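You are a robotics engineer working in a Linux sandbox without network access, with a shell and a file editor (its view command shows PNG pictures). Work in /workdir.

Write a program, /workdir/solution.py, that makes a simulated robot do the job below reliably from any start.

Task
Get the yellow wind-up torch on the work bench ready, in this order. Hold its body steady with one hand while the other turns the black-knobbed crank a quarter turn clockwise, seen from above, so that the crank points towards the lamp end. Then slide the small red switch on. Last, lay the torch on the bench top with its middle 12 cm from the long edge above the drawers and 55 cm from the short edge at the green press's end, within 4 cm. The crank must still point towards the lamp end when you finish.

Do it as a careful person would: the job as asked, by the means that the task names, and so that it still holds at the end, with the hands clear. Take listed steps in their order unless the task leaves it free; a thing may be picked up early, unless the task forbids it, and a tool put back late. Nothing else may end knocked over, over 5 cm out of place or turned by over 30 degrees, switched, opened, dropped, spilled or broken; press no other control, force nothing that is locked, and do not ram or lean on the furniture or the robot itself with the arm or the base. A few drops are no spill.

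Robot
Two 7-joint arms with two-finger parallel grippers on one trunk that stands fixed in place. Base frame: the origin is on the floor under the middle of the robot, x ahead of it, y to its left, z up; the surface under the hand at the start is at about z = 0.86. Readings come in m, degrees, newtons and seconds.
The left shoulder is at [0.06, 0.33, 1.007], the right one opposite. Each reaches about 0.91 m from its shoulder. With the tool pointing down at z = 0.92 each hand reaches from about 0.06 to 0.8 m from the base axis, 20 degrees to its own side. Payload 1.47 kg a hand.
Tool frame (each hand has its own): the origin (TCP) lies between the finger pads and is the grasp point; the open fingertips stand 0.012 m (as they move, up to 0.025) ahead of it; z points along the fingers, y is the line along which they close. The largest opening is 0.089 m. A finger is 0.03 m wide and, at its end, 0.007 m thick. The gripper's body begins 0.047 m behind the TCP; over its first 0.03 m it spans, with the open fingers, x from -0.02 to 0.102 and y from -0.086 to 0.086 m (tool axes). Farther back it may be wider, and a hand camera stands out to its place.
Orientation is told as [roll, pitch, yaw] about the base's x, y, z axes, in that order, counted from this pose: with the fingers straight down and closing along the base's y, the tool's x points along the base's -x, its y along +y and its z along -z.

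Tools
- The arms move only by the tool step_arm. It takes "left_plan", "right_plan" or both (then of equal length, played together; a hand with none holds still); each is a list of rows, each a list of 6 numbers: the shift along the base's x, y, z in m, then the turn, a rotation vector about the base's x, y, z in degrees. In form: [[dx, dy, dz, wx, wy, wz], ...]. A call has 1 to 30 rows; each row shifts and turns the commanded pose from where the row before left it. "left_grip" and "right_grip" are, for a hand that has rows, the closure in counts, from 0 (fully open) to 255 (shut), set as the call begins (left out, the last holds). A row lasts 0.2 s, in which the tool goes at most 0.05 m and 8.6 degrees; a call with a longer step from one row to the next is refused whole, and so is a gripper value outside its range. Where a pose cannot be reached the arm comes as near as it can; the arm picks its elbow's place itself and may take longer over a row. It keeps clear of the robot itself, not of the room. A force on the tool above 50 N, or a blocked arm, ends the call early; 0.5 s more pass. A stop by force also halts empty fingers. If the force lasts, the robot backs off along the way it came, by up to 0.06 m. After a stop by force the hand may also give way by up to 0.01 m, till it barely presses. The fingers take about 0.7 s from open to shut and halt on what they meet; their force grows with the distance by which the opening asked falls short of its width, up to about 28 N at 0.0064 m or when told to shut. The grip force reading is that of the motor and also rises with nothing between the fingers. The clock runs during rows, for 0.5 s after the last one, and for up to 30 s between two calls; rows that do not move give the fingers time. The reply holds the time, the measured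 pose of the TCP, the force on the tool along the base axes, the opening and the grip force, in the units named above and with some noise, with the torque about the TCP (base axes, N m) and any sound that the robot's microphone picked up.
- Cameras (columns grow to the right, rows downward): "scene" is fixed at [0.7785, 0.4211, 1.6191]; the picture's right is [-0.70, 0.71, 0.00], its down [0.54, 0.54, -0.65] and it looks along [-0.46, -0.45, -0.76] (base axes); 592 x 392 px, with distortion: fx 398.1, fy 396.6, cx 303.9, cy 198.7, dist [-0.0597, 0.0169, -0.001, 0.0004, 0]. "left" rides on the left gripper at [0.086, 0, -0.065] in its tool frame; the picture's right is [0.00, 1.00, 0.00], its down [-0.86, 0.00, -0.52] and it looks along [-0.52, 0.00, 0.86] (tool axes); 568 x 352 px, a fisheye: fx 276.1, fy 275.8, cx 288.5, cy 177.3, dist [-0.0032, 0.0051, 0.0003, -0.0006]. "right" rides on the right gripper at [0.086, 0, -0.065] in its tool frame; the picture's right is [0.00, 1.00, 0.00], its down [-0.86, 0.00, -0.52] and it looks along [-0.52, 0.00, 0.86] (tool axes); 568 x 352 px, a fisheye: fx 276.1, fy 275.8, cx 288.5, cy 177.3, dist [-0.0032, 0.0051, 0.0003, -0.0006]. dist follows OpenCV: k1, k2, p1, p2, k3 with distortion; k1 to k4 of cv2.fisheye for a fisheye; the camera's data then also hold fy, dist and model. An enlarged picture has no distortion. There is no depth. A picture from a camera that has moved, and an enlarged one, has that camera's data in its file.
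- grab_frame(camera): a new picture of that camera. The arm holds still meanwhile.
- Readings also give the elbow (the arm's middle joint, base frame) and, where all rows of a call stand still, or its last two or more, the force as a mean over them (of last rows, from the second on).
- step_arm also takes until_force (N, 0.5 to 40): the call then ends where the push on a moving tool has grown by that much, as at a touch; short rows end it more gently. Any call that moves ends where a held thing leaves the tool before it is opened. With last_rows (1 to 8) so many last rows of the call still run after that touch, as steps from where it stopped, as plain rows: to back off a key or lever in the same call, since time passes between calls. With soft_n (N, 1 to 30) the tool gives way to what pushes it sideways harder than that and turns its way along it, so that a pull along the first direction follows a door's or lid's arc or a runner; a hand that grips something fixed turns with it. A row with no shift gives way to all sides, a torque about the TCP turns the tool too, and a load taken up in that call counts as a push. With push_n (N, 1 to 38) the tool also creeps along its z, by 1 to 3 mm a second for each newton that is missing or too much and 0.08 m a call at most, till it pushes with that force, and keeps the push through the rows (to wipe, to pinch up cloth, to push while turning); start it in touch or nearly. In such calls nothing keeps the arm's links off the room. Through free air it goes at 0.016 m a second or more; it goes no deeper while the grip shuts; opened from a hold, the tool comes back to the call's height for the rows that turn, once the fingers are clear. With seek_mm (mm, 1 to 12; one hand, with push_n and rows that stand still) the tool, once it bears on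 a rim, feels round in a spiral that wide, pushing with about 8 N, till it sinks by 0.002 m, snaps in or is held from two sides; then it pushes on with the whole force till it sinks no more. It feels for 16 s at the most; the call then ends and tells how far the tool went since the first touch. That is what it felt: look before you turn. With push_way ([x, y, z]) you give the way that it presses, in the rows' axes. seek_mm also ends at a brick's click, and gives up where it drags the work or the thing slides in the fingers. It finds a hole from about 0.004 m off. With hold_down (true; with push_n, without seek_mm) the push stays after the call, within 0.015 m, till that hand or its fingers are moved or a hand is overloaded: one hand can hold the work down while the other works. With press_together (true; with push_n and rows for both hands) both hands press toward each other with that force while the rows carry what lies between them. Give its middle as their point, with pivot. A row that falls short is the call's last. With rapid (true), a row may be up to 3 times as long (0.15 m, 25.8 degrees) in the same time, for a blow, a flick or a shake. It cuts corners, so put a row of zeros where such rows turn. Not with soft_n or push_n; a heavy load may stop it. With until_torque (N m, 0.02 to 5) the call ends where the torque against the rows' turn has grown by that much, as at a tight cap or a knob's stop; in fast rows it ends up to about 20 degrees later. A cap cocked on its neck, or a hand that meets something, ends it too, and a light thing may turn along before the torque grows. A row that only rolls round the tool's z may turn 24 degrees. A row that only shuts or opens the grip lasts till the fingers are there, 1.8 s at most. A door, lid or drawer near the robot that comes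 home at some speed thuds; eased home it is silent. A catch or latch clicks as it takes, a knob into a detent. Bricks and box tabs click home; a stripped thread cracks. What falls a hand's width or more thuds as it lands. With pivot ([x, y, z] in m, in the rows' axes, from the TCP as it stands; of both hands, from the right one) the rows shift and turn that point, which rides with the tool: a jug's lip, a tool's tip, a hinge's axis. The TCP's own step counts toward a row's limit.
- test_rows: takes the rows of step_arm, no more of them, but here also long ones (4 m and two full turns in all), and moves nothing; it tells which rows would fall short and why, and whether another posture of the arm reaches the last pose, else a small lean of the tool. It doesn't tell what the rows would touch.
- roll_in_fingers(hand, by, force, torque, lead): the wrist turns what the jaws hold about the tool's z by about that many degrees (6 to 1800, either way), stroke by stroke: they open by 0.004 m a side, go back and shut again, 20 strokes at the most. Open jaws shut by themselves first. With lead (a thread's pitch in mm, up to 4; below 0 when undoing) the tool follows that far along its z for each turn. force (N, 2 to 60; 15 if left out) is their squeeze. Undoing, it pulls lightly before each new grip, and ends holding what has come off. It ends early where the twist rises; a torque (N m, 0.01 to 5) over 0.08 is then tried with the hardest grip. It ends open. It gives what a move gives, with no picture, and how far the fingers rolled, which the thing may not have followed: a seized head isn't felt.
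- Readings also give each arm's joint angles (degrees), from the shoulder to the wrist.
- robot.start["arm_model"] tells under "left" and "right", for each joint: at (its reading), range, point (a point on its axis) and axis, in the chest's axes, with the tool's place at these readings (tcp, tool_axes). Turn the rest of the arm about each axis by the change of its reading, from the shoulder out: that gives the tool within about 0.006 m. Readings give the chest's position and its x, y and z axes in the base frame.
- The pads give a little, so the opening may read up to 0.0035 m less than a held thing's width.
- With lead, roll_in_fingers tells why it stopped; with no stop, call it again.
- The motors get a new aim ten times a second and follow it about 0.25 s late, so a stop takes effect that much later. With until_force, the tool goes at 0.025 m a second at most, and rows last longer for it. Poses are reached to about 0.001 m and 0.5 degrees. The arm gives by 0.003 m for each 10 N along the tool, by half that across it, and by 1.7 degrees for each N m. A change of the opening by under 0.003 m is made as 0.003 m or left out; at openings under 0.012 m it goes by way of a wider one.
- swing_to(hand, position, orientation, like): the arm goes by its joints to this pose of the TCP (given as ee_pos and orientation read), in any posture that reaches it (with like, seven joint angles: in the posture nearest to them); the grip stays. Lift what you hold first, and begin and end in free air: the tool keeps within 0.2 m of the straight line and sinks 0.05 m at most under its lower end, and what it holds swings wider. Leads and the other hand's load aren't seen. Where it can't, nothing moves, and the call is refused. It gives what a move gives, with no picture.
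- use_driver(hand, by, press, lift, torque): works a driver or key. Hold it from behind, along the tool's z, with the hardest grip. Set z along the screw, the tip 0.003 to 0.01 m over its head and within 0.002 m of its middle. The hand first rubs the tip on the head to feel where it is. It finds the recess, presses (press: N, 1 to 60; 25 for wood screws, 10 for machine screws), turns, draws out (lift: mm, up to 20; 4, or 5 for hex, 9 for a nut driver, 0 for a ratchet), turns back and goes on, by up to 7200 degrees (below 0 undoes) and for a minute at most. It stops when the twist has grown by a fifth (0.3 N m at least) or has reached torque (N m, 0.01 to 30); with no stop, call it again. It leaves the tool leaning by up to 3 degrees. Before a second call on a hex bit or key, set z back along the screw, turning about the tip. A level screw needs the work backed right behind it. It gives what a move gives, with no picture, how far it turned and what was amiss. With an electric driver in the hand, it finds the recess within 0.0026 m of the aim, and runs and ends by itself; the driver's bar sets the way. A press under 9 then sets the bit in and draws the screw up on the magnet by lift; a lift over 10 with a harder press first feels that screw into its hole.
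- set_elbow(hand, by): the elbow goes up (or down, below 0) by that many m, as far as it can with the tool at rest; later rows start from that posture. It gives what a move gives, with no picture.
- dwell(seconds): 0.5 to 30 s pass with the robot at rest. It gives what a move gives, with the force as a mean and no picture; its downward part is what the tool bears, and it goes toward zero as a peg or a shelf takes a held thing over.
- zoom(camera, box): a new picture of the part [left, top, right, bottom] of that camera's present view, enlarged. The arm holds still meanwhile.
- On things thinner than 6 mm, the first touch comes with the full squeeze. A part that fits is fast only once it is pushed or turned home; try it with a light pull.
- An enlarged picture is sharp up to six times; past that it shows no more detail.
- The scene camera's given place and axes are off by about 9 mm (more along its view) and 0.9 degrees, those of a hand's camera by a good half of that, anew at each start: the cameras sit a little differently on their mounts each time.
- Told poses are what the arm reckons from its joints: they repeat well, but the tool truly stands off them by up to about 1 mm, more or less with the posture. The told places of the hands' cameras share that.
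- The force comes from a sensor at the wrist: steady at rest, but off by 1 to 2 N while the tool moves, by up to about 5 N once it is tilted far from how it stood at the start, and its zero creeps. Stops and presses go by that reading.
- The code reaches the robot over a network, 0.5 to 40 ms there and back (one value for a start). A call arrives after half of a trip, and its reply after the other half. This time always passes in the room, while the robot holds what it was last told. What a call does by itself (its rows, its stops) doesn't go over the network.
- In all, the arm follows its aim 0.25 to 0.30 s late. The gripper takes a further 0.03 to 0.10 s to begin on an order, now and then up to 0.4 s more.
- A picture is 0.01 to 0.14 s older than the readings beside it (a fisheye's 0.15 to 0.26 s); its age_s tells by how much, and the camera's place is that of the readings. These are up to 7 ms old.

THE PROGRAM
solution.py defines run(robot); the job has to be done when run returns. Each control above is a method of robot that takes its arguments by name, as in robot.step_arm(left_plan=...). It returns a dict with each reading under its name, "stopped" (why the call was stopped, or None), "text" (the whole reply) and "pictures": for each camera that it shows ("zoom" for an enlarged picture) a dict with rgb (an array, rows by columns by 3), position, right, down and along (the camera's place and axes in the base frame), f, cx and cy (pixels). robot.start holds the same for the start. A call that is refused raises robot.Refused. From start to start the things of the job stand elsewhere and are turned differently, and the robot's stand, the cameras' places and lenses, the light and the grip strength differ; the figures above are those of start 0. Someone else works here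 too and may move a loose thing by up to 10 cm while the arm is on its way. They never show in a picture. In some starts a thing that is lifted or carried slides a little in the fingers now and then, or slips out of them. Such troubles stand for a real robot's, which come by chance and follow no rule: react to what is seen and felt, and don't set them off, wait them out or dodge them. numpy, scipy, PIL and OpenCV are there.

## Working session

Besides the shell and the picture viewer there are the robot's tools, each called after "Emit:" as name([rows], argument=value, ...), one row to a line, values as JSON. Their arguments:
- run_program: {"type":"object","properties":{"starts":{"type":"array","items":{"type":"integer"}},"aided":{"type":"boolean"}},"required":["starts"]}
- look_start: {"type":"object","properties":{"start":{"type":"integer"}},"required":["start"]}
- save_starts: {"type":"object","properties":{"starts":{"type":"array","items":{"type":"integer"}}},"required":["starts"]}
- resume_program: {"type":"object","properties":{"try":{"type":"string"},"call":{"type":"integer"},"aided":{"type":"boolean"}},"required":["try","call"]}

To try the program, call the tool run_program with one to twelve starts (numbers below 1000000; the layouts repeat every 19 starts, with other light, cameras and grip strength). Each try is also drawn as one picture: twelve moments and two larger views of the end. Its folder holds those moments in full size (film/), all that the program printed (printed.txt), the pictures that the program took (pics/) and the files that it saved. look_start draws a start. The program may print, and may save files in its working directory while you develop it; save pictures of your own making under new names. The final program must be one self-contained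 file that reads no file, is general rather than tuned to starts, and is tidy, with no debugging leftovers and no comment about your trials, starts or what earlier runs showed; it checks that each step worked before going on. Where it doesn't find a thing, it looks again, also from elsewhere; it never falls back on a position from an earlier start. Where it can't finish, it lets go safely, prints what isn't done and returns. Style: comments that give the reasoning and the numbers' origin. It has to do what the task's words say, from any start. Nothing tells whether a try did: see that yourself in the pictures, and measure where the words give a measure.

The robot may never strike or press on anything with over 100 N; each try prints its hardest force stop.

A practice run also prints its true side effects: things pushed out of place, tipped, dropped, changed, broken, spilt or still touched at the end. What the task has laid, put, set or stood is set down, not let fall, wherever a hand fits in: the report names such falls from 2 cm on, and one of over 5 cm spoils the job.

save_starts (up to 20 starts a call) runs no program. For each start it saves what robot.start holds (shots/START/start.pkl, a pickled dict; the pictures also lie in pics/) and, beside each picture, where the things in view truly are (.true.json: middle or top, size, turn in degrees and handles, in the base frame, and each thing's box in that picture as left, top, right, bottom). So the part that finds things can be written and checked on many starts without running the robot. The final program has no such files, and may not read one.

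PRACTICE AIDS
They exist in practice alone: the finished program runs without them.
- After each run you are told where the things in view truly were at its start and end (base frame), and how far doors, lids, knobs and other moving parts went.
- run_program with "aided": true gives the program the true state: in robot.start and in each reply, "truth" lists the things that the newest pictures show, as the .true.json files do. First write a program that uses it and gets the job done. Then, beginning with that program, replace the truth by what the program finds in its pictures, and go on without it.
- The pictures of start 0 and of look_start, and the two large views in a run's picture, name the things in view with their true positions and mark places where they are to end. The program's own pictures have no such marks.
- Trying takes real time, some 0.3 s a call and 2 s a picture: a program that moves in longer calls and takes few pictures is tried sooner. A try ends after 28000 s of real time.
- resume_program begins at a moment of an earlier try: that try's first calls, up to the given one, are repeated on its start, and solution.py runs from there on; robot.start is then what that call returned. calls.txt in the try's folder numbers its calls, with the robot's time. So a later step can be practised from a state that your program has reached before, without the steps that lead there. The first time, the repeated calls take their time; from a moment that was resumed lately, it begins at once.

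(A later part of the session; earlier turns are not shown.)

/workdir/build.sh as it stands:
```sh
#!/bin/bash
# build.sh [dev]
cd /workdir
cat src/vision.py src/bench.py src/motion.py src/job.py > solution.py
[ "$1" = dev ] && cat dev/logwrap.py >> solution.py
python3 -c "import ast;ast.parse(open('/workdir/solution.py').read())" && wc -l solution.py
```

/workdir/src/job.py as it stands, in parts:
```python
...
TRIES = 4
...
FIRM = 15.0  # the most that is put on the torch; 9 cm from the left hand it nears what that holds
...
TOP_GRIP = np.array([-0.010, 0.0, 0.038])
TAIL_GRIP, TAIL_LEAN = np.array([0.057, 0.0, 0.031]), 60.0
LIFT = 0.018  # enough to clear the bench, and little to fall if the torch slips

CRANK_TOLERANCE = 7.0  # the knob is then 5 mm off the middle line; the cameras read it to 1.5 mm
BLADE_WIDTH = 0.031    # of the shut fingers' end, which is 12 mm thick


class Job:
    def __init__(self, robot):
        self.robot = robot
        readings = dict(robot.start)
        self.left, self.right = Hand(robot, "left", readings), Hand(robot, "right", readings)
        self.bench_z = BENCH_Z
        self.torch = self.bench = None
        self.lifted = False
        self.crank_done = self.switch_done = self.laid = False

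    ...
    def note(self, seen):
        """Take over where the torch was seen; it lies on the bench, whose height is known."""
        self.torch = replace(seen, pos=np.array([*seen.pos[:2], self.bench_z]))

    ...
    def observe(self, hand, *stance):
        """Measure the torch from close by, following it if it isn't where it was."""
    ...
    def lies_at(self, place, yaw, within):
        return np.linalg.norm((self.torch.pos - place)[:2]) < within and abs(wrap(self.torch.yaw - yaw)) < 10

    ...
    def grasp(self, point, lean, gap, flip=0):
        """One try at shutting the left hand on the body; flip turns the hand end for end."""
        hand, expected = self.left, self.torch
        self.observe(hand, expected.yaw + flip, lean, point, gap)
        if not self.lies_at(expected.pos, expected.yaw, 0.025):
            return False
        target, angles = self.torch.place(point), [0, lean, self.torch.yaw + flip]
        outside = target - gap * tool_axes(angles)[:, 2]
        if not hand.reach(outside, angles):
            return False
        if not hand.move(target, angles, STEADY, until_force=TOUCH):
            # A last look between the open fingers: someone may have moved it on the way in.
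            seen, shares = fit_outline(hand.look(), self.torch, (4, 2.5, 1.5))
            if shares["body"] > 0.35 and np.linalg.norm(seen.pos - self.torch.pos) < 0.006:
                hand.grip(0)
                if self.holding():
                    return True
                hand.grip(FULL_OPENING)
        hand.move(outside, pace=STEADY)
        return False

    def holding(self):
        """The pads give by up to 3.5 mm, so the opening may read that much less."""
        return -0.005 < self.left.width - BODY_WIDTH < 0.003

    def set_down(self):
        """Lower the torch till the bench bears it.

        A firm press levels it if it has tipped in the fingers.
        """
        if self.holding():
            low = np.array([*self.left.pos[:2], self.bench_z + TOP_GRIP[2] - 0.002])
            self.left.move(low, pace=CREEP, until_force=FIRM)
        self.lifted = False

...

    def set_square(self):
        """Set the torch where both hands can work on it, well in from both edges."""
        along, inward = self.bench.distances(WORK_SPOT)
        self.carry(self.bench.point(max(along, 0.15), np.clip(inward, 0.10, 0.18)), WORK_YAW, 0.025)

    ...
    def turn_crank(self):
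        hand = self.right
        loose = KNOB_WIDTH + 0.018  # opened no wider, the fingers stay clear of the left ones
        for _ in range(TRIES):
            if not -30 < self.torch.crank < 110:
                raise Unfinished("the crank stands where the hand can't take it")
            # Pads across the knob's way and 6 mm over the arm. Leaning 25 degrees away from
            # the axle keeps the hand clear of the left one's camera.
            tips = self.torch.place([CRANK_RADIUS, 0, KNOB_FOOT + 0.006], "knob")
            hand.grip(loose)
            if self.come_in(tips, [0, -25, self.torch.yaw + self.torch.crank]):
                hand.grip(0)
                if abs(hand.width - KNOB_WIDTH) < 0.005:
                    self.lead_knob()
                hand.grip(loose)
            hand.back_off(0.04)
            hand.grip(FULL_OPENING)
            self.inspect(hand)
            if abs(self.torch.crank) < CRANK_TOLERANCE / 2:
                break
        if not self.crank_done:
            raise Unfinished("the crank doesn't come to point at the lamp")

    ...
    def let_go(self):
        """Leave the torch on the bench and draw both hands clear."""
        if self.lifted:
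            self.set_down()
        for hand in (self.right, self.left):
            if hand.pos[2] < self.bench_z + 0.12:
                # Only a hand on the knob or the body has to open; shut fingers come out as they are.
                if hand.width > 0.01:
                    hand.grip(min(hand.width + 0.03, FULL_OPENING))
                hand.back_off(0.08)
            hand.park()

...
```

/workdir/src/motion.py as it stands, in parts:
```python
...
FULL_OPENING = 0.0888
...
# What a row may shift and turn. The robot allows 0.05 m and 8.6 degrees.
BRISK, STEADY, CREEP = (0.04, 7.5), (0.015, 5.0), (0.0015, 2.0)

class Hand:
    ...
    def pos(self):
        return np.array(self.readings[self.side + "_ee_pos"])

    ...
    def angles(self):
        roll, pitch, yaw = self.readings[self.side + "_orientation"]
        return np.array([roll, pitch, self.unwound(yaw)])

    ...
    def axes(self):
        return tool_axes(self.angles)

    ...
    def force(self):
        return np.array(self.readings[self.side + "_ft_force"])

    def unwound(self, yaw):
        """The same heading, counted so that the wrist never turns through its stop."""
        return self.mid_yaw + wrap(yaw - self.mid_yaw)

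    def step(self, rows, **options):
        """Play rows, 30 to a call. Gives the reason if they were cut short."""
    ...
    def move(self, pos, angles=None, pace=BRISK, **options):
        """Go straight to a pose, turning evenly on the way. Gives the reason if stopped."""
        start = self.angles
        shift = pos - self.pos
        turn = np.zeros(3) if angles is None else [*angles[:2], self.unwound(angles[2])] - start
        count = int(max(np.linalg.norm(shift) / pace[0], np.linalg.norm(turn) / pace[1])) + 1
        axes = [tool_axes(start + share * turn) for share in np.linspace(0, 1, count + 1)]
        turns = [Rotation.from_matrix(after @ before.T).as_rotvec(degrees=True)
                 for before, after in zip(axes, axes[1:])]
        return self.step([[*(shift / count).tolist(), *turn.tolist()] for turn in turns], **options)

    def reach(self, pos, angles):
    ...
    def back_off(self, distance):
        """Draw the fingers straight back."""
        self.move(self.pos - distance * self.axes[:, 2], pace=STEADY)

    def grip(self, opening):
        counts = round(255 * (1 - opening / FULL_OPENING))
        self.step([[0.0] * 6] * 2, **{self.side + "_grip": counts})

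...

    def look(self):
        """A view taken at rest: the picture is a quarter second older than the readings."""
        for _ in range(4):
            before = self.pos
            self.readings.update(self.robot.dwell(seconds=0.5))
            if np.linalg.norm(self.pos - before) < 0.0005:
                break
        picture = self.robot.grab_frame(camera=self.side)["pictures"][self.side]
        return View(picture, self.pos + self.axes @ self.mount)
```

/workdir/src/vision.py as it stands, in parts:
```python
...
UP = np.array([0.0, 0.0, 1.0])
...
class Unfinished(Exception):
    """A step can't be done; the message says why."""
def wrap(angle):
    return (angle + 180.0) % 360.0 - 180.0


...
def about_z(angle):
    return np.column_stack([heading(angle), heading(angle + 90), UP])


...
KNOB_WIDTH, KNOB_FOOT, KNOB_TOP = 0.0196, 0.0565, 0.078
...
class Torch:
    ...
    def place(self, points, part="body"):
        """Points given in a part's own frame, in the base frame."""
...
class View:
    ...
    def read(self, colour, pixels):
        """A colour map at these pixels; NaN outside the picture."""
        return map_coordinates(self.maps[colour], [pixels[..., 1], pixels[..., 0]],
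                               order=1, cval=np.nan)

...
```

```bash
cd /workdir; for s in 16 9; do echo == $s; grep -nE 'carry|CARRIED|SEEN' runs/012_start$s/log.txt | grep -vE 'look picture' | sed -E 's/ q \[[^]]*\]//; s/\| oF.*ow [0-9.]+//' | cut -c1-200 | sed -n '4,60p'; done
```

```text
== 16
13:      SEEN [ 0.3484 -0.0401  0.8649] yaw -162.9 crank 87.4 slide -0.5 {'body': 1.0, 'lamp': 1.0, 'switch': 1.0, 'knob': 0.15} TRUE [0.342, -0.035, 0.883] -163.0 0.0 -0.0
14:13 20.9 set_square/carry/grasp/observe/glance/move l 3  [0.3507, -0.0323, 0.9638] [-0.2, -0.1, -163.0] F [0.0, 0.0, -0.1] w 0.0889  
16:      SEEN [ 0.3406 -0.0348  0.8601] yaw -163.0 crank 68.3 slide -0.2 {'body': 0.98, 'lamp': 0.43, 'switch': 1.0, 'knob': 0.07} TRUE [0.342, -0.035, 0.883] -163.0 0.0 -0.0
17:17 24.0 set_square/carry/grasp/reach/move l 1  [0.3495, -0.0321, 0.9633] [-0.1, -0.1, -163.1] F [0.2, -0.1, -0.2] w 0.0889  
18:18 27.1 set_square/carry/grasp/move l 5 {'until_force': 6.0} [0.3506, -0.0324, 0.8975] [0.2, 0.0, -162.6] F [0.0, 0.0, 0.2] w 0.0889  
20:      SEEN [ 0.3405 -0.0347  0.8617] yaw -163.1 crank 68.3 slide -0.2 {'body': 0.84, 'lamp': 0.43, 'switch': 1.0, 'knob': 0.0} TRUE [0.342, -0.035, 0.883] -163.0 0.0 -0.0
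21:21 30.1 set_square/carry/grasp/grip l 2 {'left_grip': 255} [0.3507, -0.0323, 0.8979] [0.2, 0.1, -162.6] F [0.1, 0.0, 0.2] w 0.052  
22:22 31.4 set_square/carry/move l 4  [0.3502, -0.032, 0.9156] [0.3, 0.1, -162.6] F [0.1, 0.1, -2.7] w 0.052  
23:23 36.4 set_square/carry/move l 22  [0.401, -0.0498, 0.9164] [-0.2, 0.1, 89.8] F [-0.6, 0.7, 0.8] w 0.052  
25:      CARRIED {'name': 'wind-up torch', 'centre': [0.401, -0.028, 0.884], 'size': [0.135, 0.052, 0.046], 'yaw': 90.0, 'tilt': 0, 'foot_top_z': [0.86, 0.907]}
26:26 39.5 set_square/carry/set_down/move l 14 {'until_force': 15.0} [0.4012, -0.0502, 0.9161] [-0.1, 0.3, 89.8] F [-0.2, 0.0, -2.3] w 0.052  (left hand): the force on the tool changed by as much as w
27:27 40.8 set_square/carry/release/grip l 2 {'left_grip': 0} [0.4012, -0.05, 0.916] [-0.1, 0.3, 89.8] F [-0.1, 0.0, -0.1] w 0.0884  
28:28 42.4 set_square/carry/release/back_off/move l 5  [0.4013, -0.0489, 0.9858] [-0.1, 0.3, 89.8] F [0.0, -0.2, -0.4] w 0.0884  
29:29 43.3 set_square/carry/observe/glance/move l 2  [0.4009, -0.0385, 1.0247] [0.0, 0.0, 89.9] F [0.1, -0.1, -0.6] w 0.0884  
31:      SEEN [ 0.401  -0.0282  0.8597] yaw 89.8 crank 98.9 slide -0.2 {'body': 1.0, 'lamp': 0.53, 'switch': 0.88, 'knob': 1.0} TRUE [0.401, -0.029, 0.883] 90.0 -9.9 0.0
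37:      SEEN [ 0.4075 -0.0276  0.8641] yaw 90.0 crank 100.0 slide -0.4 {'body': 1.0, 'lamp': 1.0, 'switch': 1.0, 'knob': 1.0} TRUE [0.401, -0.029, 0.883] 90.0 -9.9 0.0
40:      SEEN [ 0.4039 -0.0359  0.8635] yaw 90.0 crank 99.8 slide 0.1 {'body': 1.0, 'lamp': 1.0, 'switch': 1.0, 'knob': 0.9} TRUE [0.401, -0.029, 0.883] 90.0 -9.9 0.0
43:      SEEN [ 0.3934 -0.0312  0.8621] yaw 90.0 crank 99.8 slide -0.0 {'body': 1.0, 'lamp': 0.53, 'switch': 0.94, 'knob': 1.0} TRUE [0.401, -0.029, 0.883] 90.0 -9.9 0.0
49:      SEEN [ 0.4016 -0.0279  0.8611] yaw 89.7 crank 101.4 slide 2.0 {'body': 1.0, 'lamp': 1.0, 'switch': 0.0, 'knob': 0.93} TRUE [0.401, -0.029, 0.883] 90.0 -9.9 0.0
53:      SEEN [ 0.4013 -0.0281  0.8605] yaw 89.1 crank 101.0 slide 2.0 {'body': 0.96, 'lamp': 1.0, 'switch': 0.0, 'knob': 0.85} TRUE [0.401, -0.029, 0.883] 90.0 -9.9 0.0
57:      SEEN [ 0.401  -0.0285  0.8594] yaw 89.8 crank 100.7 slide -0.1 {'body': 1.0, 'lamp': 0.43, 'switch': 1.0, 'knob': 0.54} TRUE [0.401, -0.029, 0.883] 90.0 -10.2 0.0
70:      SEEN [ 0.4018 -0.0288  0.8595] yaw 90.0 crank 0.6 slide 0.2 {'body': 0.98, 'lamp': 0.43, 'switch': 1.0, 'knob': 1.0} TRUE [0.402, -0.029, 0.883] 90.0 89.0 0.0
86:      SEEN [ 0.401  -0.0288  0.8598] yaw 89.5 crank 0.8 slide 12.2 {'body': 1.0, 'lamp': 0.43, 'switch': 0.88, 'knob': 1.0} TRUE [0.401, -0.029, 0.883] 89.0 89.0 0.012
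92:89 142.5 lay_down/carry/grasp/observe/glance/move l 9  [0.4013, -0.0389, 0.9626] [0.2, -0.2, 89.5] F [-0.2, 0.2, -0.3] w 0.0884  
94:      SEEN [ 0.4015 -0.0278  0.8595] yaw 89.4 crank 1.6 slide 12.0 {'body': 1.0, 'lamp': 0.29, 'switch': 0.94, 'knob': 1.0} TRUE [0.401, -0.029, 0.883] 89.0 88.9 0.012
95:93 145.6 lay_down/carry/grasp/reach/move l 1  [0.4015, -0.0377, 0.9633] [-0.2, 0.3, 89.5] F [0.0, 0.0, -0.6] w 0.0884  
96:94 148.7 lay_down/carry/grasp/move l 5 {'until_force': 6.0} [0.4014, -0.0381, 0.8978] [0.2, -0.1, 89.5] F [0.1, 0.1, -0.5] w 0.0884  
98:      SEEN [ 0.4019 -0.0282  0.8616] yaw 89.5 crank 1.5 slide 11.8 {'body': 0.91, 'lamp': 0.36, 'switch': 1.0, 'knob': 0.25} TRUE [0.401, -0.029, 0.883] 89.0 88.9 0.012
99:97 151.7 lay_down/carry/grasp/grip l 2 {'left_grip': 255} [0.4014, -0.038, 0.8982] [0.2, -0.1, 89.2] F [-0.1, -0.4, -0.2] w 0.052  
100:98 153.0 lay_down/carry/move l 4  [0.4015, -0.038, 0.9164] [0.2, 0.0, 89.2] F [-0.2, 0.0, -2.6] w 0.052  
101:99 157.6 lay_down/carry/move l 20  [0.5954, 0.177, 0.9158] [0.0, 0.0, 45.2] F [0.2, -0.2, -2.6] w 0.052  
103:      CARRIED {'name': 'wind-up torch', 'centre': [0.601, 0.183, 0.901], 'size': [0.135, 0.052, 0.046], 'yaw': 45.0, 'tilt': 0, 'foot_top_z': [0.878, 0.924]}
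104:103 162.9 lay_down/carry/set_down/move l 14 {'until_force': 15.0} [0.5959, 0.1767, 0.8982] [0.1, -0.1, 45.2] F [-0.9, 0.1, 1.8] w 0.052  
105:104 164.7 lay_down/carry/release/grip l 2 {'left_grip': 0} [0.5955, 0.1768, 0.8982] [0.1, -0.1, 45.2] F [-0.1, 0.0, -0.1] w 0.0884  
106:105 166.2 lay_down/carry/release/back_off/move l 5  [0.5953, 0.1762, 0.9655] [0.0, -0.1, 45.2] F [0.1, -0.2, -1.1] w 0.0884  
107:106 167.2 lay_down/carry/observe/glance/move l 2  [0.6025, 0.1837, 1.0251] [-0.1, -0.1, 45.2] F [-0.1, 0.0, -0.9] w 0.0884  
109:      SEEN [0.6021 0.1833 0.8594] yaw 45.5 crank 1.1 slide 12.2 {'body': 1.0, 'lamp': 1.0, 'switch': 1.0, 'knob': 1.0} TRUE [0.602, 0.183, 0.883] 45.0 89.2 0.012
112:      SEEN [0.6021 0.1833 0.8592] yaw 45.5 crank 1.0 slide 12.1 {'body': 1.0, 'lamp': 0.43, 'switch': 1.0, 'knob': 1.0} TRUE [0.602, 0.183, 0.883] 45.0 89.2 0.012
== 9
13:      SEEN [0.4404 0.0321 0.8591] yaw 78.2 crank 90.5 slide 0.3 {'body': 1.0, 'lamp': 0.93, 'switch': 1.0, 'knob': 0.82} TRUE [0.449, 0.03, 0.883] 78.0 0.0 -0.0
14:13 23.0 set_square/carry/grasp/observe/glance/move l 14  [0.4464, 0.0203, 0.9614] [0.3, 0.0, 78.0] F [0.0, 0.1, 0.2] w 0.0887  
16:      SEEN [0.4492 0.0306 0.8604] yaw 78.1 crank 89.9 slide -0.1 {'body': 1.0, 'lamp': 0.43, 'switch': 1.0, 'knob': 1.0} TRUE [0.449, 0.03, 0.883] 78.0 0.0 -0.0
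17:16 25.1 set_square/carry/grasp/reach/move l 1  [0.4477, 0.0214, 0.9638] [-0.1, 0.3, 78.2] F [0.1, 0.1, 0.0] w 0.0887  
18:17 28.3 set_square/carry/grasp/move l 5 {'until_force': 6.0} [0.4465, 0.0203, 0.8969] [0.0, -0.4, 78.1] F [0.1, 0.5, 0.1] w 0.0887  
20:      SEEN [0.4493 0.0302 0.8608] yaw 78.1 crank 89.9 slide -0.1 {'body': 0.91, 'lamp': 0.46, 'switch': 1.0, 'knob': 0.0} TRUE [0.449, 0.03, 0.883] 78.0 0.0 -0.0
21:20 31.3 set_square/carry/grasp/grip l 2 {'left_grip': 255} [0.4465, 0.0204, 0.8972] [0.0, -0.3, 78.2] F [-0.2, 0.6, 0.9] w 0.052  
22:21 32.7 set_square/carry/move l 4  [0.4469, 0.0202, 0.9156] [0.0, -0.3, 78.1] F [0.1, 0.3, -2.7] w 0.052  
23:22 34.9 set_square/carry/move l 6  [0.3997, -0.0498, 0.9152] [-0.1, -0.1, 89.6] F [0.0, -0.3, -0.4] w 0.052  
25:      CARRIED {'name': 'wind-up torch', 'centre': [0.4, 0.001, 0.883], 'size': [0.135, 0.052, 0.046], 'yaw': 90.0, 'tilt': 0, 'foot_top_z': [0.86, 0.907]}
26:25 38.0 set_square/carry/set_down/move l 13 {'until_force': 15.0} [0.4007, -0.0501, 0.9154] [-0.1, 0.2, 89.6] F [-0.5, 0.7, 0.8] w 0.052  (left hand): the force on the tool changed by as much as wa
27:26 39.3 set_square/carry/release/grip l 2 {'left_grip': 0} [0.4007, -0.0501, 0.9154] [-0.1, 0.2, 89.6] F [0.0, -0.1, -0.3] w 0.0885  
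28:27 40.9 set_square/carry/release/back_off/move l 5  [0.3995, -0.0499, 0.9858] [-0.1, 0.2, 89.7] F [-0.2, 0.0, -0.5] w 0.0885  
29:28 41.8 set_square/carry/observe/glance/move l 2  [0.4002, -0.0397, 1.025] [0.1, -0.1, 89.6] F [0.0, 0.3, -0.5] w 0.0885  
31:      SEEN [0.4014 0.0027 0.8597] yaw 89.2 crank 88.8 slide -0.2 {'body': 1.0, 'lamp': 0.43, 'switch': 1.0, 'knob': 1.0} TRUE [0.401, 0.001, 0.883] 90.0 0.1 0.0
32:31 44.2 set_square/carry/observe/glance/move l 2  [0.4015, 0.0024, 1.024] [-0.1, 0.2, 90.0] F [0.1, 0.3, 0.1] w 0.0885  
34:      SEEN [0.4011 0.0015 0.8594] yaw 89.2 crank 89.5 slide -0.1 {'body': 1.0, 'lamp': 0.43, 'switch': 1.0, 'knob': 1.0} TRUE [0.401, 0.001, 0.883] 90.0 0.1 0.0
35:35 47.4 set_square/carry/grasp/observe/glance/move l 2  [0.4019, -0.0086, 0.9638] [-0.1, 0.0, 89.3] F [0.6, 0.3, 0.3] w 0.0885  
37:      SEEN [0.4014 0.0018 0.8598] yaw 89.2 crank 89.2 slide -0.1 {'body': 1.0, 'lamp': 0.43, 'switch': 1.0, 'knob': 1.0} TRUE [0.401, 0.001, 0.883] 90.0 0.1 0.0
38:39 50.4 set_square/carry/grasp/reach/move l 1  [0.4009, -0.0078, 0.9626] [0.0, 0.0, 89.3] F [0.2, 0.4, 0.1] w 0.0885  
39:40 53.6 set_square/carry/grasp/move l 5 {'until_force': 6.0} [0.4012, -0.0086, 0.8987] [0.0, 0.0, 88.8] F [0.0, 0.4, 0.0] w 0.0885  
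41:      SEEN [0.4012 0.0014 0.8607] yaw 89.1 crank 89.2 slide -0.1 {'body': 0.86, 'lamp': 0.38, 'switch': 1.0, 'knob': 0.0} TRUE [0.401, 0.001, 0.883] 90.0 0.1 0.0
42:43 56.6 set_square/carry/grasp/grip l 2 {'left_grip': 255} [0.4013, -0.0087, 0.8977] [0.0, 0.0, 88.8] F [-0.4, 0.4, 0.0] w 0.0525  
43:44 57.9 set_square/carry/move l 4  [0.4013, -0.009, 0.916] [0.0, 0.1, 88.8] F [0.5, 0.6, -2.7] w 0.0525  
44:45 59.0 set_square/carry/move l 3  [0.3996, -0.0495, 0.9155] [0.1, 0.1, 90.1] F [0.0, 0.5, -2.2] w 0.0525  
46:      CARRIED {'name': 'wind-up torch', 'centre': [0.4, -0.04, 0.901], 'size': [0.135, 0.052, 0.046], 'yaw': 91.0, 'tilt': 0, 'foot_top_z': [0.878, 0.925]}
47:48 63.5 set_square/carry/set_down/move l 14 {'until_force': 15.0} [0.4001, -0.0503, 0.8979] [0.0, 0.1, 90.1] F [-0.4, 0.5, 0.9] w 0.0525  
48:49 64.8 set_square/carry/release/grip l 2 {'left_grip': 0} [0.3999, -0.0497, 0.897] [0.0, 0.1, 90.1] F [0.3, 0.0, 0.0] w 0.0885  
49:50 66.3 set_square/carry/release/back_off/move l 5  [0.4001, -0.0498, 0.9665] [0.0, 0.1, 90.1] F [-0.5, 0.4, 0.1] w 0.0885  
50:51 67.3 set_square/carry/observe/glance/move l 2  [0.4009, -0.0394, 1.0245] [0.1, -0.1, 90.1] F [0.4, 0.5, -0.5] w 0.0885  
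52:      SEEN [ 0.4006 -0.0396  0.8591] yaw 90.2 crank 89.6 slide -0.1 {'body': 1.0, 'lamp': 0.43, 'switch': 0.75, 'knob': 1.0} TRUE [0.4, -0.04, 0.883] 91.0 0.1 0.0
58:      SEEN [ 0.3976 -0.0395  0.8651] yaw 90.8 crank 90.2 slide 0.2 {'body': 1.0, 'lamp': 1.0, 'switch': 1.0, 'knob': 1.0} TRUE [0.4, -0.04, 0.883] 91.0 0.1 0.0
61:      SEEN [ 0.4042 -0.0371  0.8648] yaw 90.7 crank 89.6 slide 0.2 {'body': 1.0, 'lamp': 0.93, 'switch': 1.0, 'knob': 0.8} TRUE [0.4, -0.04, 0.883] 91.0 0.1 0.0
64:      SEEN [ 0.4039 -0.0429  0.8636] yaw 90.8 crank 89.3 slide 0.2 {'body': 1.0, 'lamp': 0.67, 'switch': 1.0, 'knob': 1.0} TRUE [0.4, -0.04, 0.883] 91.0 0.1 0.0
70:      SEEN [ 0.4709 -0.0446  0.8598] yaw 103.8 crank 88.6 slide 2.0 {'body': 1.0, 'lamp': 1.0, 'switch': 0.0, 'knob': 0.93} TRUE [0.47, -0.044, 0.883] 104.0 0.2 0.0
73:      SEEN [ 0.4707 -0.0441  0.86  ] yaw 103.7 crank 88.7 slide 2.0 {'body': 1.0, 'lamp': 1.0, 'switch': 0.0, 'knob': 0.92} TRUE [0.47, -0.044, 0.883] 104.0 0.2 0.0
74:73 100.6 set_square/carry/grasp/observe/glance/move l 9  [0.4737, -0.0535, 0.9636] [-0.1, 0.0, 103.7] F [0.6, 1.3, 0.4] w 0.0885  
76:      SEEN [ 0.4708 -0.0436  0.8601] yaw 103.4 crank 89.2 slide -0.0 {'body': 1.0, 'lamp': 0.43, 'switch': 1.0, 'knob': 1.0} TRUE [0.47, -0.044, 0.883] 104.0 0.2 0.0
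77:77 103.7 hold_tail/set_square/carry/grasp/reach/move l 1  [0.4727, -0.054, 0.9637] [-0.1, 0.0, 103.5] F [-0.1, 0.2, 0.0] w 0.0885  
78:78 106.8 work_controls/hold_tail/set_square/carry/grasp/move l 5 {'until_force': 6.0} [0.4739, -0.0529, 0.8976] [-0.1, 0.0, 103.5] F [-0.1, 0.5, 0.5] w 0.0885  
80:      SEEN [ 0.4708 -0.0445  0.8607] yaw 103.4 crank 89.2 slide 0.1 {'body': 0.68, 'lamp': 0.5, 'switch': 0.94, 'knob': 0.0} TRUE [0.47, -0.044, 0.883] 104.0 0.2 0.0
81:82 110.3 work_controls/hold_tail/set_square/carry/grasp/grip l 2 {'left_grip': 255} [0.4739, -0.0529, 0.8982] [-0.1, 0.0, 103.5] F [0.4, 0.3, 1.0] w 0.052  
82:83 111.7 work_controls/hold_tail/set_square/carry/move l 4  [0.4738, -0.0533, 0.9158] [-0.1, 0.1, 103.5] F [0.7, 0.7, -2.3] w 0.052  
83:84 113.2 work_controls/hold_tail/set_square/carry/move l 5  [0.3991, -0.0495, 0.9156] [0.0, 0.0, 89.8] F [0.4, 0.2, -2.2] w 0.052  
85:      CARRIED {'name': 'wind-up torch', 'centre': [0.399, -0.04, 0.901], 'size': [0.135, 0.052, 0.046], 'yaw': 90.0, 'tilt': 0, 'foot_top_z': [0.877, 0.924]}
86:88 118.7 hold_tail/set_square/carry/set_down/move l 14 {'until_force': 15.0} [0.4004, -0.0503, 0.8983] [-0.1, 0.0, 89.8] F [0.7, -0.1, 0.4] w 0.052  
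87:89 120.0 work_controls/hold_tail/set_square/carry/release/grip l 2 {'left_grip': 0} [0.3997, -0.0496, 0.8963] [0.2, -0.4, 89.8] F [0.0, 0.7, 0.3] w 0.0885  
88:90 121.5 hold_tail/set_square/carry/release/back_off/move l 5  [0.3999, -0.05, 0.966] [0.2, -0.4, 89.8] F [0.0, 0.2, 0.0] w 0.0885  
89:91 122.5 hold_tail/set_square/carry/observe/glance/move l 2  [0.4002, -0.0401, 1.0247] [0.0, 0.0, 89.8] F [0.2, 0.0, -0.5] w 0.0885  
91:      SEEN [ 0.4004 -0.0402  0.8594] yaw 89.7 crank 89.0 slide -0.1 {'body': 1.0, 'lamp': 0.43, 'switch': 0.75, 'knob': 1.0} TRUE [0.4, -0.041, 0.883] 90.0 0.3 0.0
94:      SEEN [ 0.4001 -0.0408  0.8596] yaw 89.9 crank 88.6 slide 2.0 {'body': 1.0, 'lamp': 1.0, 'switch': 0.0, 'knob': 1.0} TRUE [0.4, -0.041, 0.883] 90.0 0.3 0.0
98:      SEEN [ 0.4    -0.0408  0.8602] yaw 89.9 crank 89.2 slide 2.0 {'body': 0.94, 'lamp': 1.0, 'switch': 0.0, 'knob': 0.93} TRUE [0.4, -0.041, 0.883] 90.0 0.3 0.0
102:      SEEN [ 0.4007 -0.0411  0.8599] yaw 90.3 crank 89.9 slide 0.1 {'body': 1.0, 'lamp': 0.43, 'switch': 0.88, 'knob': 0.71} TRUE [0.4, -0.041, 0.883] 90.0 0.2 0.0
115:      SEEN [ 0.3999 -0.0411  0.8598] yaw 90.3 crank 2.5 slide 0.2 {'body': 1.0, 'lamp': 0.43, 'switch': 0.75, 'knob': 1.0} TRUE [0.399, -0.041, 0.883] 90.0 87.1 0.0
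130:      SEEN [ 0.4    -0.0409  0.8597] yaw 90.2 crank 2.6 slide 12.2 {'body': 1.0, 'lamp': 0.43, 'switch': 0.94, 'knob': 1.0} TRUE [0.399, -0.041, 0.883] 90.0 87.1 0.012
136:136 195.2 lay_down/carry/grasp/observe/glance/move l 8  [0.4007, -0.0505, 0.963] [-0.1, 0.2, 90.3] F [-0.1, 0.9, -0.2] w 0.0885  
138:      SEEN [ 0.3994 -0.0403  0.8598] yaw 89.7 crank 2.9 slide 11.9 {'body': 1.0, 'lamp': 0.43, 'switch': 0.94, 'knob': 1.0} TRUE [0.399, -0.041, 0.883] 90.0 87.1 0.012
```

```bash
cd /workdir; ls shots/0 shots/0/pics; python3 - <<'E'
import json,glob,numpy as np
allp={}
for s in range(19):
    T={}
    for f in glob.glob(f'shots/{s}/pics/*.true.json')+glob.glob(f'shots/{s}/*.true.json'):
        d=json.load(open(f))
        d=d if isinstance(d,list) else d.get('things',d)
        for t in d: T[t['name']]=t
    if s==0:
        for k,t in T.items(): print({a:b for a,b in t.items() if a!='box'})
    print(s,{k:(t.get('centre') or t.get('top'))[:2] for k,t in T.items() if (t.get('centre') or t.get('top')) and (t.get('centre') or t.get('top'))[2]>0.855 and 'torch ' not in k})
E
```

```text
shots/0:
pics
start.pkl

shots/0/pics:
000_left.json
000_left.png
000_left.true.json
000_right.json
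000_right.png
000_right.true.json
000_scene.json
000_scene.png
000_scene.true.json
{'name': 'wind-up torch', 'centre': [0.414, 0.041, 0.883], 'size': [0.135, 0.052, 0.046], 'yaw': 18.0, 'tilt': 0, 'foot_top_z': [0.86, 0.906]}
{'name': 'torch crank', 'centre': [0.448, 0.025, 0.917], 'handles': [[0.452, 0.011, 0.928]], 'moves': 'turns', 'axis': [0.0, 0.0, -1.0], 'pivot': [0.44, 0.049, 0.9], 'now': 0.0, 'shut_open': [0.0, 360.0]}
{'name': 'torch switch', 'centre': [0.382, 0.022, 0.904], 'handles': [[0.382, 0.022, 0.906]], 'moves': 'slides', 'axis': [-0.31, 0.95, 0.0], 'now': -0.0, 'shut_open': [0.0, 0.012]}
{'name': 'bench top', 'top': [0.958, 0.527, 0.86], 'size': [1.8, 0.22], 'yaw': 45.0}
0 {'wind-up torch': [0.414, 0.041], 'bench top': [0.958, 0.527]}
1 {'wind-up torch': [0.476, 0.045], 'bench top': [0.958, 0.527]}
2 {'wind-up torch': [0.346, -0.084], 'bench top': [0.958, 0.527]}
3 {'wind-up torch': [0.421, 0.045], 'bench top': [0.923, 0.491]}
4 {'wind-up torch': [0.5, -0.007], 'bench top': [0.958, 0.527]}
5 {'wind-up torch': [0.482, 0.088], 'bench top': [0.994, 0.491]}
6 {'wind-up torch': [0.431, -0.032], 'bench top': [0.958, 0.527]}
7 {'wind-up torch': [0.492, 0.021], 'bench top': [0.958, 0.456]}
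8 {'wind-up torch': [0.327, -0.119], 'bench top': [0.958, 0.456]}
9 {'wind-up torch': [0.449, 0.03], 'bench top': [0.958, 0.527], 'kitchen scale tare button': [0.593, -0.388]}
10 {'wind-up torch': [0.388, -0.061], 'bench top': [0.994, 0.562]}
11 {'wind-up torch': [0.319, -0.02], 'bench top': [0.958, 0.527], 'kitchen scale tare button': [0.593, -0.388]}
12 {'wind-up torch': [0.427, -0.049], 'bench top': [0.958, 0.527]}
13 {'wind-up torch': [0.314, -0.082], 'bench top': [0.923, 0.491], 'kitchen scale tare button': [0.558, -0.424]}
14 {'wind-up torch': [0.473, 0.049], 'bench top': [0.923, 0.491]}
15 {'wind-up torch': [0.366, -0.123], 'bench top': [0.958, 0.527]}
16 {'wind-up torch': [0.342, -0.035], 'bench top': [0.923, 0.491]}
17 {'wind-up torch': [0.36, -0.086], 'bench top': [0.923, 0.491]}
18 {'wind-up torch': [0.478, 0.137], 'bench top': [0.958, 0.527]}
```

View /workdir/runs/012_start9/film.png

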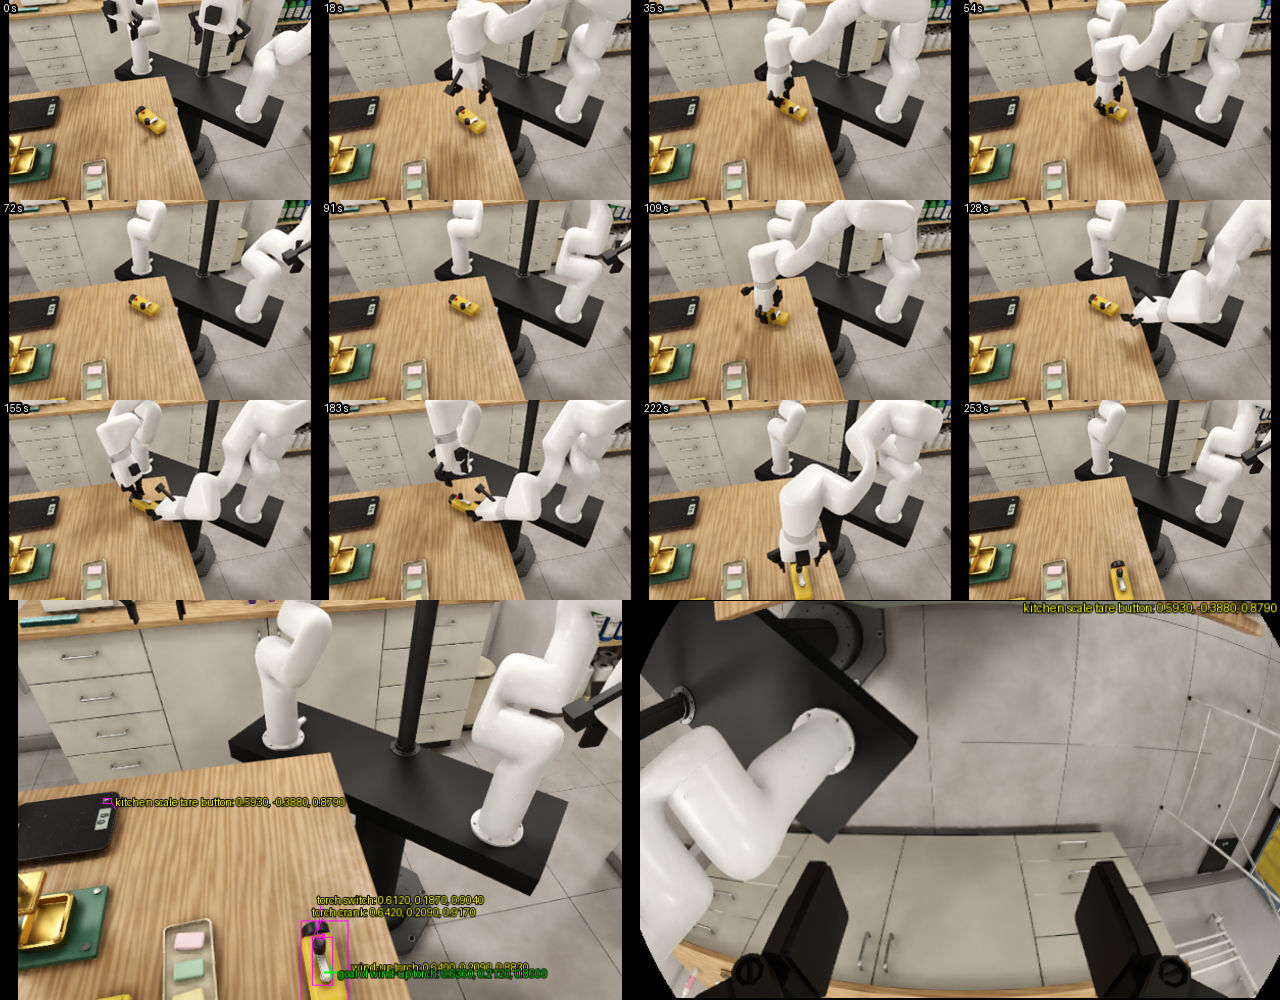

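```bash
cd /workdir; cp -r src dev/src_012; python3 - <<'E'
import re
p='src/job.py'; s=open(p).read()
s=s.replace('''LIFT = 0.018  # enough to clear the bench, and little to fall if the torch slips

''','''LIFT = 0.018  # enough to clear the bench, and little to fall if the torch slips
WEIGHT = 2.7  # of the torch, as the wrist feels it
SLACK = 0.018  # fingers opened by this much are clear of what they held, and of the other hand

''')
s=s.replace('''        self.lifted = False
        self.crank_done''','''        self.unloaded = 0.0  # what the left wrist reads along z with nothing in the hand
        self.lifted = False
        self.crank_done''')
s=s.replace('''np.linalg.norm(seen.pos - self.torch.pos) < 0.006:
                hand.grip(0)''','''np.linalg.norm(seen.pos - self.torch.pos) < 0.006:
                self.unloaded = hand.force[2]
                hand.grip(0)''')
old=s[s.index('    def set_down(self):'):s.index('    def set_square(self):')]
new='''    def bearing_it(self):
        """Whether the torch hangs in the hand. A doubtful reading is taken again at rest."""
        if self.unloaded - self.left.force[2] < WEIGHT / 2:
            self.left.rest()
        return self.holding() and self.unloaded - self.left.force[2] > WEIGHT / 2

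    def convey(self, target, yaw):
        """Lift the gripped torch and take it to a pose, for as long as it hangs in the hand.

        If it slips it lands between the fingers, and they would slide on into the crank,
        12 mm away. So it is weighed after every 20 mm and 30 degrees.
        """
        hand = self.left
        start, end = np.r_[hand.pos + LIFT * UP, hand.angles[2]], np.r_[target, hand.unwound(yaw)]
        legs = int(max(np.linalg.norm((end - start)[:3]) / 0.02, abs(end[3] - start[3]) / 30)) + 1
        self.lifted = True
        for pose in np.linspace(start, end, legs + 1):
            if hand.move(pose[:3], [0, 0, pose[3]], GENTLE) or not self.bearing_it():
                return

    def set_down(self):
        """Lower the torch till the bench bears it.

        A firm press levels it if it has tipped in the fingers.
        """
        if self.holding():
            low = np.array([*self.left.pos[:2], self.bench_z + TOP_GRIP[2] - 0.002])
            self.left.move(low, pace=CREEP, until_force=FIRM)
        self.lifted = False

    def release(self):
        self.left.grip(FULL_OPENING)
        self.left.back_off(0.07)

    def carry(self, goal, yaw, within):
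        """Bring the torch's middle to a place on the bench, and see that it lies there."""
        hand = self.left
        target = Torch(np.array([*goal[:2], self.bench_z + LIFT]), yaw).place(TOP_GRIP)
        for _ in range(3 * TRIES):
            if self.lies_at(goal, yaw, within):
                break
            # The camera belongs at the lamp end, unless the wrist would come near its stop.
            flip = 0 if abs(wrap(self.torch.yaw - hand.mid_yaw)) < 135 else 180
            if self.grasp(TOP_GRIP, 0, 0.065, flip):
                self.convey(target, yaw + flip)
                self.set_down()
                self.release()
                in_hand = wrap(hand.angles[2] - flip)
                self.note(replace(self.torch, pos=hand.pos - about_z(in_hand) @ TOP_GRIP, yaw=in_hand))
                self.observe(hand, hand.angles[2])
        if not self.lies_at(goal, yaw, within):
            raise Unfinished("I can't carry the torch")

'''
s=s.replace(old,new)
s=s.replace('''        loose = KNOB_WIDTH + 0.018  # opened no wider, the fingers stay clear of the left ones
''','')
s=s.replace('hand.grip(loose)','hand.grip(KNOB_WIDTH + SLACK)')
s=s.replace('min(hand.width + 0.03, FULL_OPENING)','min(hand.width + SLACK, FULL_OPENING)')
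open(p,'w').write(s)

p='src/motion.py'; s=open(p).read()
s=s.replace('BRISK, STEADY, CREEP = (0.04, 7.5), (0.015, 5.0), (0.0015, 2.0)','BRISK, STEADY, GENTLE, CREEP = (0.04, 7.5), (0.015, 5.0), (0.007, 5.0), (0.0015, 2.0)')
s=s.replace('''        turns = [Rotation.from_matrix(after @ before.T).as_rotvec(degrees=True)
                 for before, after in zip(axes, axes[1:])]
        return self.step([[*(shift / count).tolist(), *turn.tolist()] for turn in turns], **options)
''','''        rows = [np.r_[shift / count, Rotation.from_matrix(after @ before.T).as_rotvec(degrees=True)].tolist()
                for before, after in zip(axes, axes[1:])]
        return self.step(rows, **options)
''')
s=s.replace('''    def look(self):
        """A view taken at rest: the picture is a quarter second older than the readings."""
        for _ in range(4):
            before = self.pos
            self.readings.update(self.robot.dwell(seconds=0.5))
            if np.linalg.norm(self.pos - before) < 0.0005:
                break
''','''    def rest(self):
        """Wait till the hand stands still; the force is then read as a mean."""
        for _ in range(4):
            before = self.pos
            self.readings.update(self.robot.dwell(seconds=0.5))
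            if np.linalg.norm(self.pos - before) < 0.0005:
                return

    def look(self):
        """A view taken at rest: the picture is a quarter second older than the readings."""
        self.rest()
''')
open(p,'w').write(s)
E
diff dev/src_012/job.py src/job.py | head -150; ./build.sh dev
```

```text
18a19,20
> WEIGHT = 2.7  # of the torch, as the wrist feels it
> SLACK = 0.018  # fingers opened by this much are clear of what they held, and of the other hand
30a33
>         self.unloaded = 0.0  # what the left wrist reads along z with nothing in the hand
140a144
>                 self.unloaded = hand.force[2]
151a156,175
>     def bearing_it(self):
>         """Whether the torch hangs in the hand. A doubtful reading is taken again at rest."""
>         if self.unloaded - self.left.force[2] < WEIGHT / 2:
>             self.left.rest()
>         return self.holding() and self.unloaded - self.left.force[2] > WEIGHT / 2
> 
>     def convey(self, target, yaw):
>         """Lift the gripped torch and take it to a pose, for as long as it hangs in the hand.
> 
>         If it slips it lands between the fingers, and they would slide on into the crank,
>         12 mm away. So it is weighed after every 20 mm and 30 degrees.
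>         """
>         hand = self.left
>         start, end = np.r_[hand.pos + LIFT * UP, hand.angles[2]], np.r_[target, hand.unwound(yaw)]
>         legs = int(max(np.linalg.norm((end - start)[:3]) / 0.02, abs(end[3] - start[3]) / 30)) + 1
>         self.lifted = True
>         for pose in np.linspace(start, end, legs + 1):
>             if hand.move(pose[:3], [0, 0, pose[3]], GENTLE) or not self.bearing_it():
>                 return
> 
169c193,194
<         for _ in range(2 * TRIES):
---
>         target = Torch(np.array([*goal[:2], self.bench_z + LIFT]), yaw).place(TOP_GRIP)
>         for _ in range(3 * TRIES):
171c196
<                 return
---
>                 break
174,186c199,207
<             if not self.grasp(TOP_GRIP, 0, 0.065, flip):
<                 continue
<             # A call ends by itself if the torch leaves the fingers.
<             self.lifted = True
<             if not hand.move(hand.pos + LIFT * UP, pace=(0.005, 2)) and self.holding():
<                 target = Torch(np.array([*goal[:2], self.bench_z + LIFT]), yaw).place(TOP_GRIP)
<                 hand.move(target, [0, 0, yaw + flip], STEADY)
<             self.set_down()
<             self.release()
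<             under_hand = hand.angles[2] - flip
<             self.note(replace(self.torch, pos=hand.pos - about_z(under_hand) @ TOP_GRIP, yaw=wrap(under_hand)))
<             self.observe(hand, hand.angles[2])
<         raise Unfinished("I can't carry the torch")
---
>             if self.grasp(TOP_GRIP, 0, 0.065, flip):
>                 self.convey(target, yaw + flip)
>                 self.set_down()
>                 self.release()
>                 in_hand = wrap(hand.angles[2] - flip)
>                 self.note(replace(self.torch, pos=hand.pos - about_z(in_hand) @ TOP_GRIP, yaw=in_hand))
>                 self.observe(hand, hand.angles[2])
>         if not self.lies_at(goal, yaw, within):
>             raise Unfinished("I can't carry the torch")
233d253
<         loose = KNOB_WIDTH + 0.018  # opened no wider, the fingers stay clear of the left ones
240c260
<             hand.grip(loose)
---
>             hand.grip(KNOB_WIDTH + SLACK)
245c265
<                 hand.grip(loose)
---
>                 hand.grip(KNOB_WIDTH + SLACK)
331c351
<                     hand.grip(min(hand.width + 0.03, FULL_OPENING))
---
>                     hand.grip(min(hand.width + SLACK, FULL_OPENING))
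887 solution.py
```

Emit:
run_program(starts=[5,9,16,10], aided=true)

```text
start 5: the program ran to its end; ended at 255 s after 187 calls; force stops 0; side effects: none; picture: runs/013_start5/film.png
truly, at the start (base frame, m): wind-up torch middle [0.482, 0.088, 0.883], turned -107.0 degrees; torch crank middle [0.449, 0.069, 0.917], turned to 0.0 degrees (shut 0.0, open 360.0); torch switch middle [0.484, 0.124, 0.904], slid to -0.0 (shut 0.0, open 0.012); bench top top [0.994, 0.491, 0.86], turned 45.0 degrees
truly, at the end (base frame, m): wind-up torch middle [0.669, 0.173, 0.883], turned 44.0 degrees; torch crank middle [0.67, 0.174, 0.917], turned to 88.1 degrees (shut 0.0, open 360.0); torch switch middle [0.64, 0.151, 0.904], slid to 0.012 (shut 0.0, open 0.012); bench top top [0.994, 0.491, 0.86], turned 45.0 degrees; kitchen scale tare button middle [0.629, -0.424, 0.879], slid to -0.0 (shut 0.0, open 0.002)
truly, parts that move: torch crank turns from 0 (shut) to 360 (open) degrees: 0 at the start, -0.9 to 88.9 on the way, 88.1 at the end; torch switch slides from 0 (shut) to 12 (open) mm: -0 at the start, -0 to 12 on the way, 12 at the end; kitchen scale tare button slides from 0 (shut) to 2 (open) mm: -0 at the start, -0 to -0 on the way, -0 at the end; bench far right top drawer slides from 0 (shut) to 347 (open) mm: 0 at the start, 0 to 0 on the way, 0 at the end; bench far right second drawer slides from 0 (shut) to 347 (open) mm: 0 at the start, 0 to 0 on the way, 0 at the end; print button slides from 0 (shut) to 3 (open) mm: -0 at the start, -0 to -0 on the way, -0 at the end; label word dial turns from -60 (shut) to 60 (open) degrees: -0 at the start, -0 to -0 on the way, -0 at the end
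Done: switch on, crank 1 degrees off the lamp, middle 12.0 cm from the long edge and 55.0 cm from the short one.

start 9: the program ran to its end; ended at 213 s after 150 calls; force stops 0; side effects: none; picture: runs/013_start9/film.png
truly, at the start (base frame, m): wind-up torch middle [0.449, 0.03, 0.883], turned 78.0 degrees; torch crank middle [0.48, 0.052, 0.917], turned to 0.0 degrees (shut 0.0, open 360.0); torch switch middle [0.45, -0.006, 0.904], slid to -0.0 (shut 0.0, open 0.012); bench top top [0.958, 0.527, 0.86], turned 45.0 degrees; kitchen scale tare button middle [0.593, -0.388, 0.879], slid to -0.0 (shut 0.0, open 0.002)
truly, at the end (base frame, m): wind-up torch middle [0.639, 0.209, 0.883], turned 45.0 degrees; torch crank middle [0.641, 0.21, 0.917], turned to 89.3 degrees (shut 0.0, open 360.0); torch switch middle [0.611, 0.187, 0.904], slid to 0.012 (shut 0.0, open 0.012); bench top top [0.958, 0.527, 0.86], turned 45.0 degrees; kitchen scale tare button middle [0.593, -0.388, 0.879], slid to -0.0 (shut 0.0, open 0.002)
truly, parts that move: torch crank turns from 0 (shut) to 360 (open) degrees: 0 at the start, -2.7 to 89.5 on the way, 89.3 at the end; torch switch slides from 0 (shut) to 12 (open) mm: -0 at the start, -0 to 12 on the way, 12 at the end; kitchen scale tare button slides from 0 (shut) to 2 (open) mm: -0 at the start, -0 to -0 on the way, -0 at the end; bench far right top drawer slides from 0 (shut) to 347 (open) mm: 0 at the start, 0 to 0 on the way, 0 at the end; press ram slides from 0 (shut) to 80 (open) mm: -0 at the start, -0 to -0 on the way, -0 at the end; print button slides from 0 (shut) to 3 (open) mm: -0 at the start, -0 to -0 on the way, -0 at the end; label word dial turns from -60 (shut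) to 60 (open) degrees: -0 at the start, -0 to -0 on the way, -0 at the end
Done: switch on, crank 1 degrees off the lamp, middle 12.0 cm from the long edge and 55.0 cm from the short one.

start 16: the program ran to its end; ended at 216 s after 154 calls; force stops 0; side effects: none; picture: runs/013_start16/film.png
truly, at the start (base frame, m): wind-up torch middle [0.342, -0.035, 0.883], turned -163.0 degrees; torch crank middle [0.308, -0.019, 0.917], turned to 0.0 degrees (shut 0.0, open 360.0); torch switch middle [0.373, -0.017, 0.904], slid to -0.0 (shut 0.0, open 0.012); bench top top [0.923, 0.491, 0.86], turned 45.0 degrees
truly, at the end (base frame, m): wind-up torch middle [0.602, 0.183, 0.883], turned 45.0 degrees; torch crank middle [0.603, 0.184, 0.917], turned to 89.8 degrees (shut 0.0, open 360.0); torch switch middle [0.574, 0.16, 0.904], slid to 0.012 (shut 0.0, open 0.012); bench top top [0.923, 0.491, 0.86], turned 45.0 degrees; kitchen scale tare button middle [0.558, -0.424, 0.879], slid to -0.0 (shut 0.0, open 0.002)
truly, parts that move: torch crank turns from 0 (shut) to 360 (open) degrees: 0 at the start, -8.2 to 90.3 on the way, 89.8 at the end; torch switch slides from 0 (shut) to 12 (open) mm: -0 at the start, -0 to 12 on the way, 12 at the end; kitchen scale tare button slides from 0 (shut) to 2 (open) mm: -0 at the start, -0 to -0 on the way, -0 at the end; bench far right top drawer slides from 0 (shut) to 347 (open) mm: 0 at the start, 0 to 0 on the way, 0 at the end; press ram slides from 0 (shut) to 80 (open) mm: -0 at the start, -0 to -0 on the way, -0 at the end; print button slides from 0 (shut) to 3 (open) mm: -0 at the start, -0 to -0 on the way, -0 at the end; label word dial turns from -60 (shut) to 60 (open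) degrees: -0 at the start, -0 to -0 on the way, -0 at the end
Done: switch on, crank 0 degrees off the lamp, middle 12.0 cm from the long edge and 54.9 cm from the short one.

start 10: the program ran to its end; ended at 194 s after 131 calls; force stops 0; side effects: none; picture: runs/013_start10/film.png
truly, at the start (base frame, m): wind-up torch middle [0.388, -0.061, 0.883], turned 66.0 degrees; torch crank middle [0.423, -0.047, 0.917], turned to 0.0 degrees (shut 0.0, open 360.0); torch switch middle [0.381, -0.097, 0.904], slid to -0.0 (shut 0.0, open 0.012); bench top top [0.994, 0.562, 0.86], turned 45.0 degrees
truly, at the end (base frame, m): wind-up torch middle [0.679, 0.24, 0.883], turned 45.0 degrees; torch crank middle [0.68, 0.241, 0.917], turned to 88.9 degrees (shut 0.0, open 360.0); torch switch middle [0.651, 0.217, 0.904], slid to 0.012 (shut 0.0, open 0.012); bench top top [0.994, 0.562, 0.86], turned 45.0 degrees; kitchen scale tare button middle [0.629, -0.353, 0.879], slid to -0.0 (shut 0.0, open 0.002)
truly, parts that move: torch crank turns from 0 (shut) to 360 (open) degrees: 0 at the start, -1.6 to 89.1 on the way, 88.9 at the end; torch switch slides from 0 (shut) to 12 (open) mm: -0 at the start, -0 to 12 on the way, 12 at the end; kitchen scale tare button slides from 0 (shut) to 2 (open) mm: -0 at the start, -0 to -0 on the way, -0 at the end; bench far right top drawer slides from 0 (shut) to 347 (open) mm: 0 at the start, 0 to 0 on the way, 0 at the end; press ram slides from 0 (shut) to 80 (open) mm: -0 at the start, -0 to -0 on the way, -0 at the end; print button slides from 0 (shut) to 3 (open) mm: -0 at the start, -0 to -0 on the way, -0 at the end; label word dial turns from -60 (shut) to 60 (open) degrees: -0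 at the start, -0 to -0 on the way, -0 at the end; battery test button slides from 0 (shut) to 3 (open) mm: -0 at the start, -0 to -0 on the way, -0 at the end
Done: switch on, crank 1 degrees off the lamp, middle 12.0 cm from the long edge and 55.0 cm from the short one.
```

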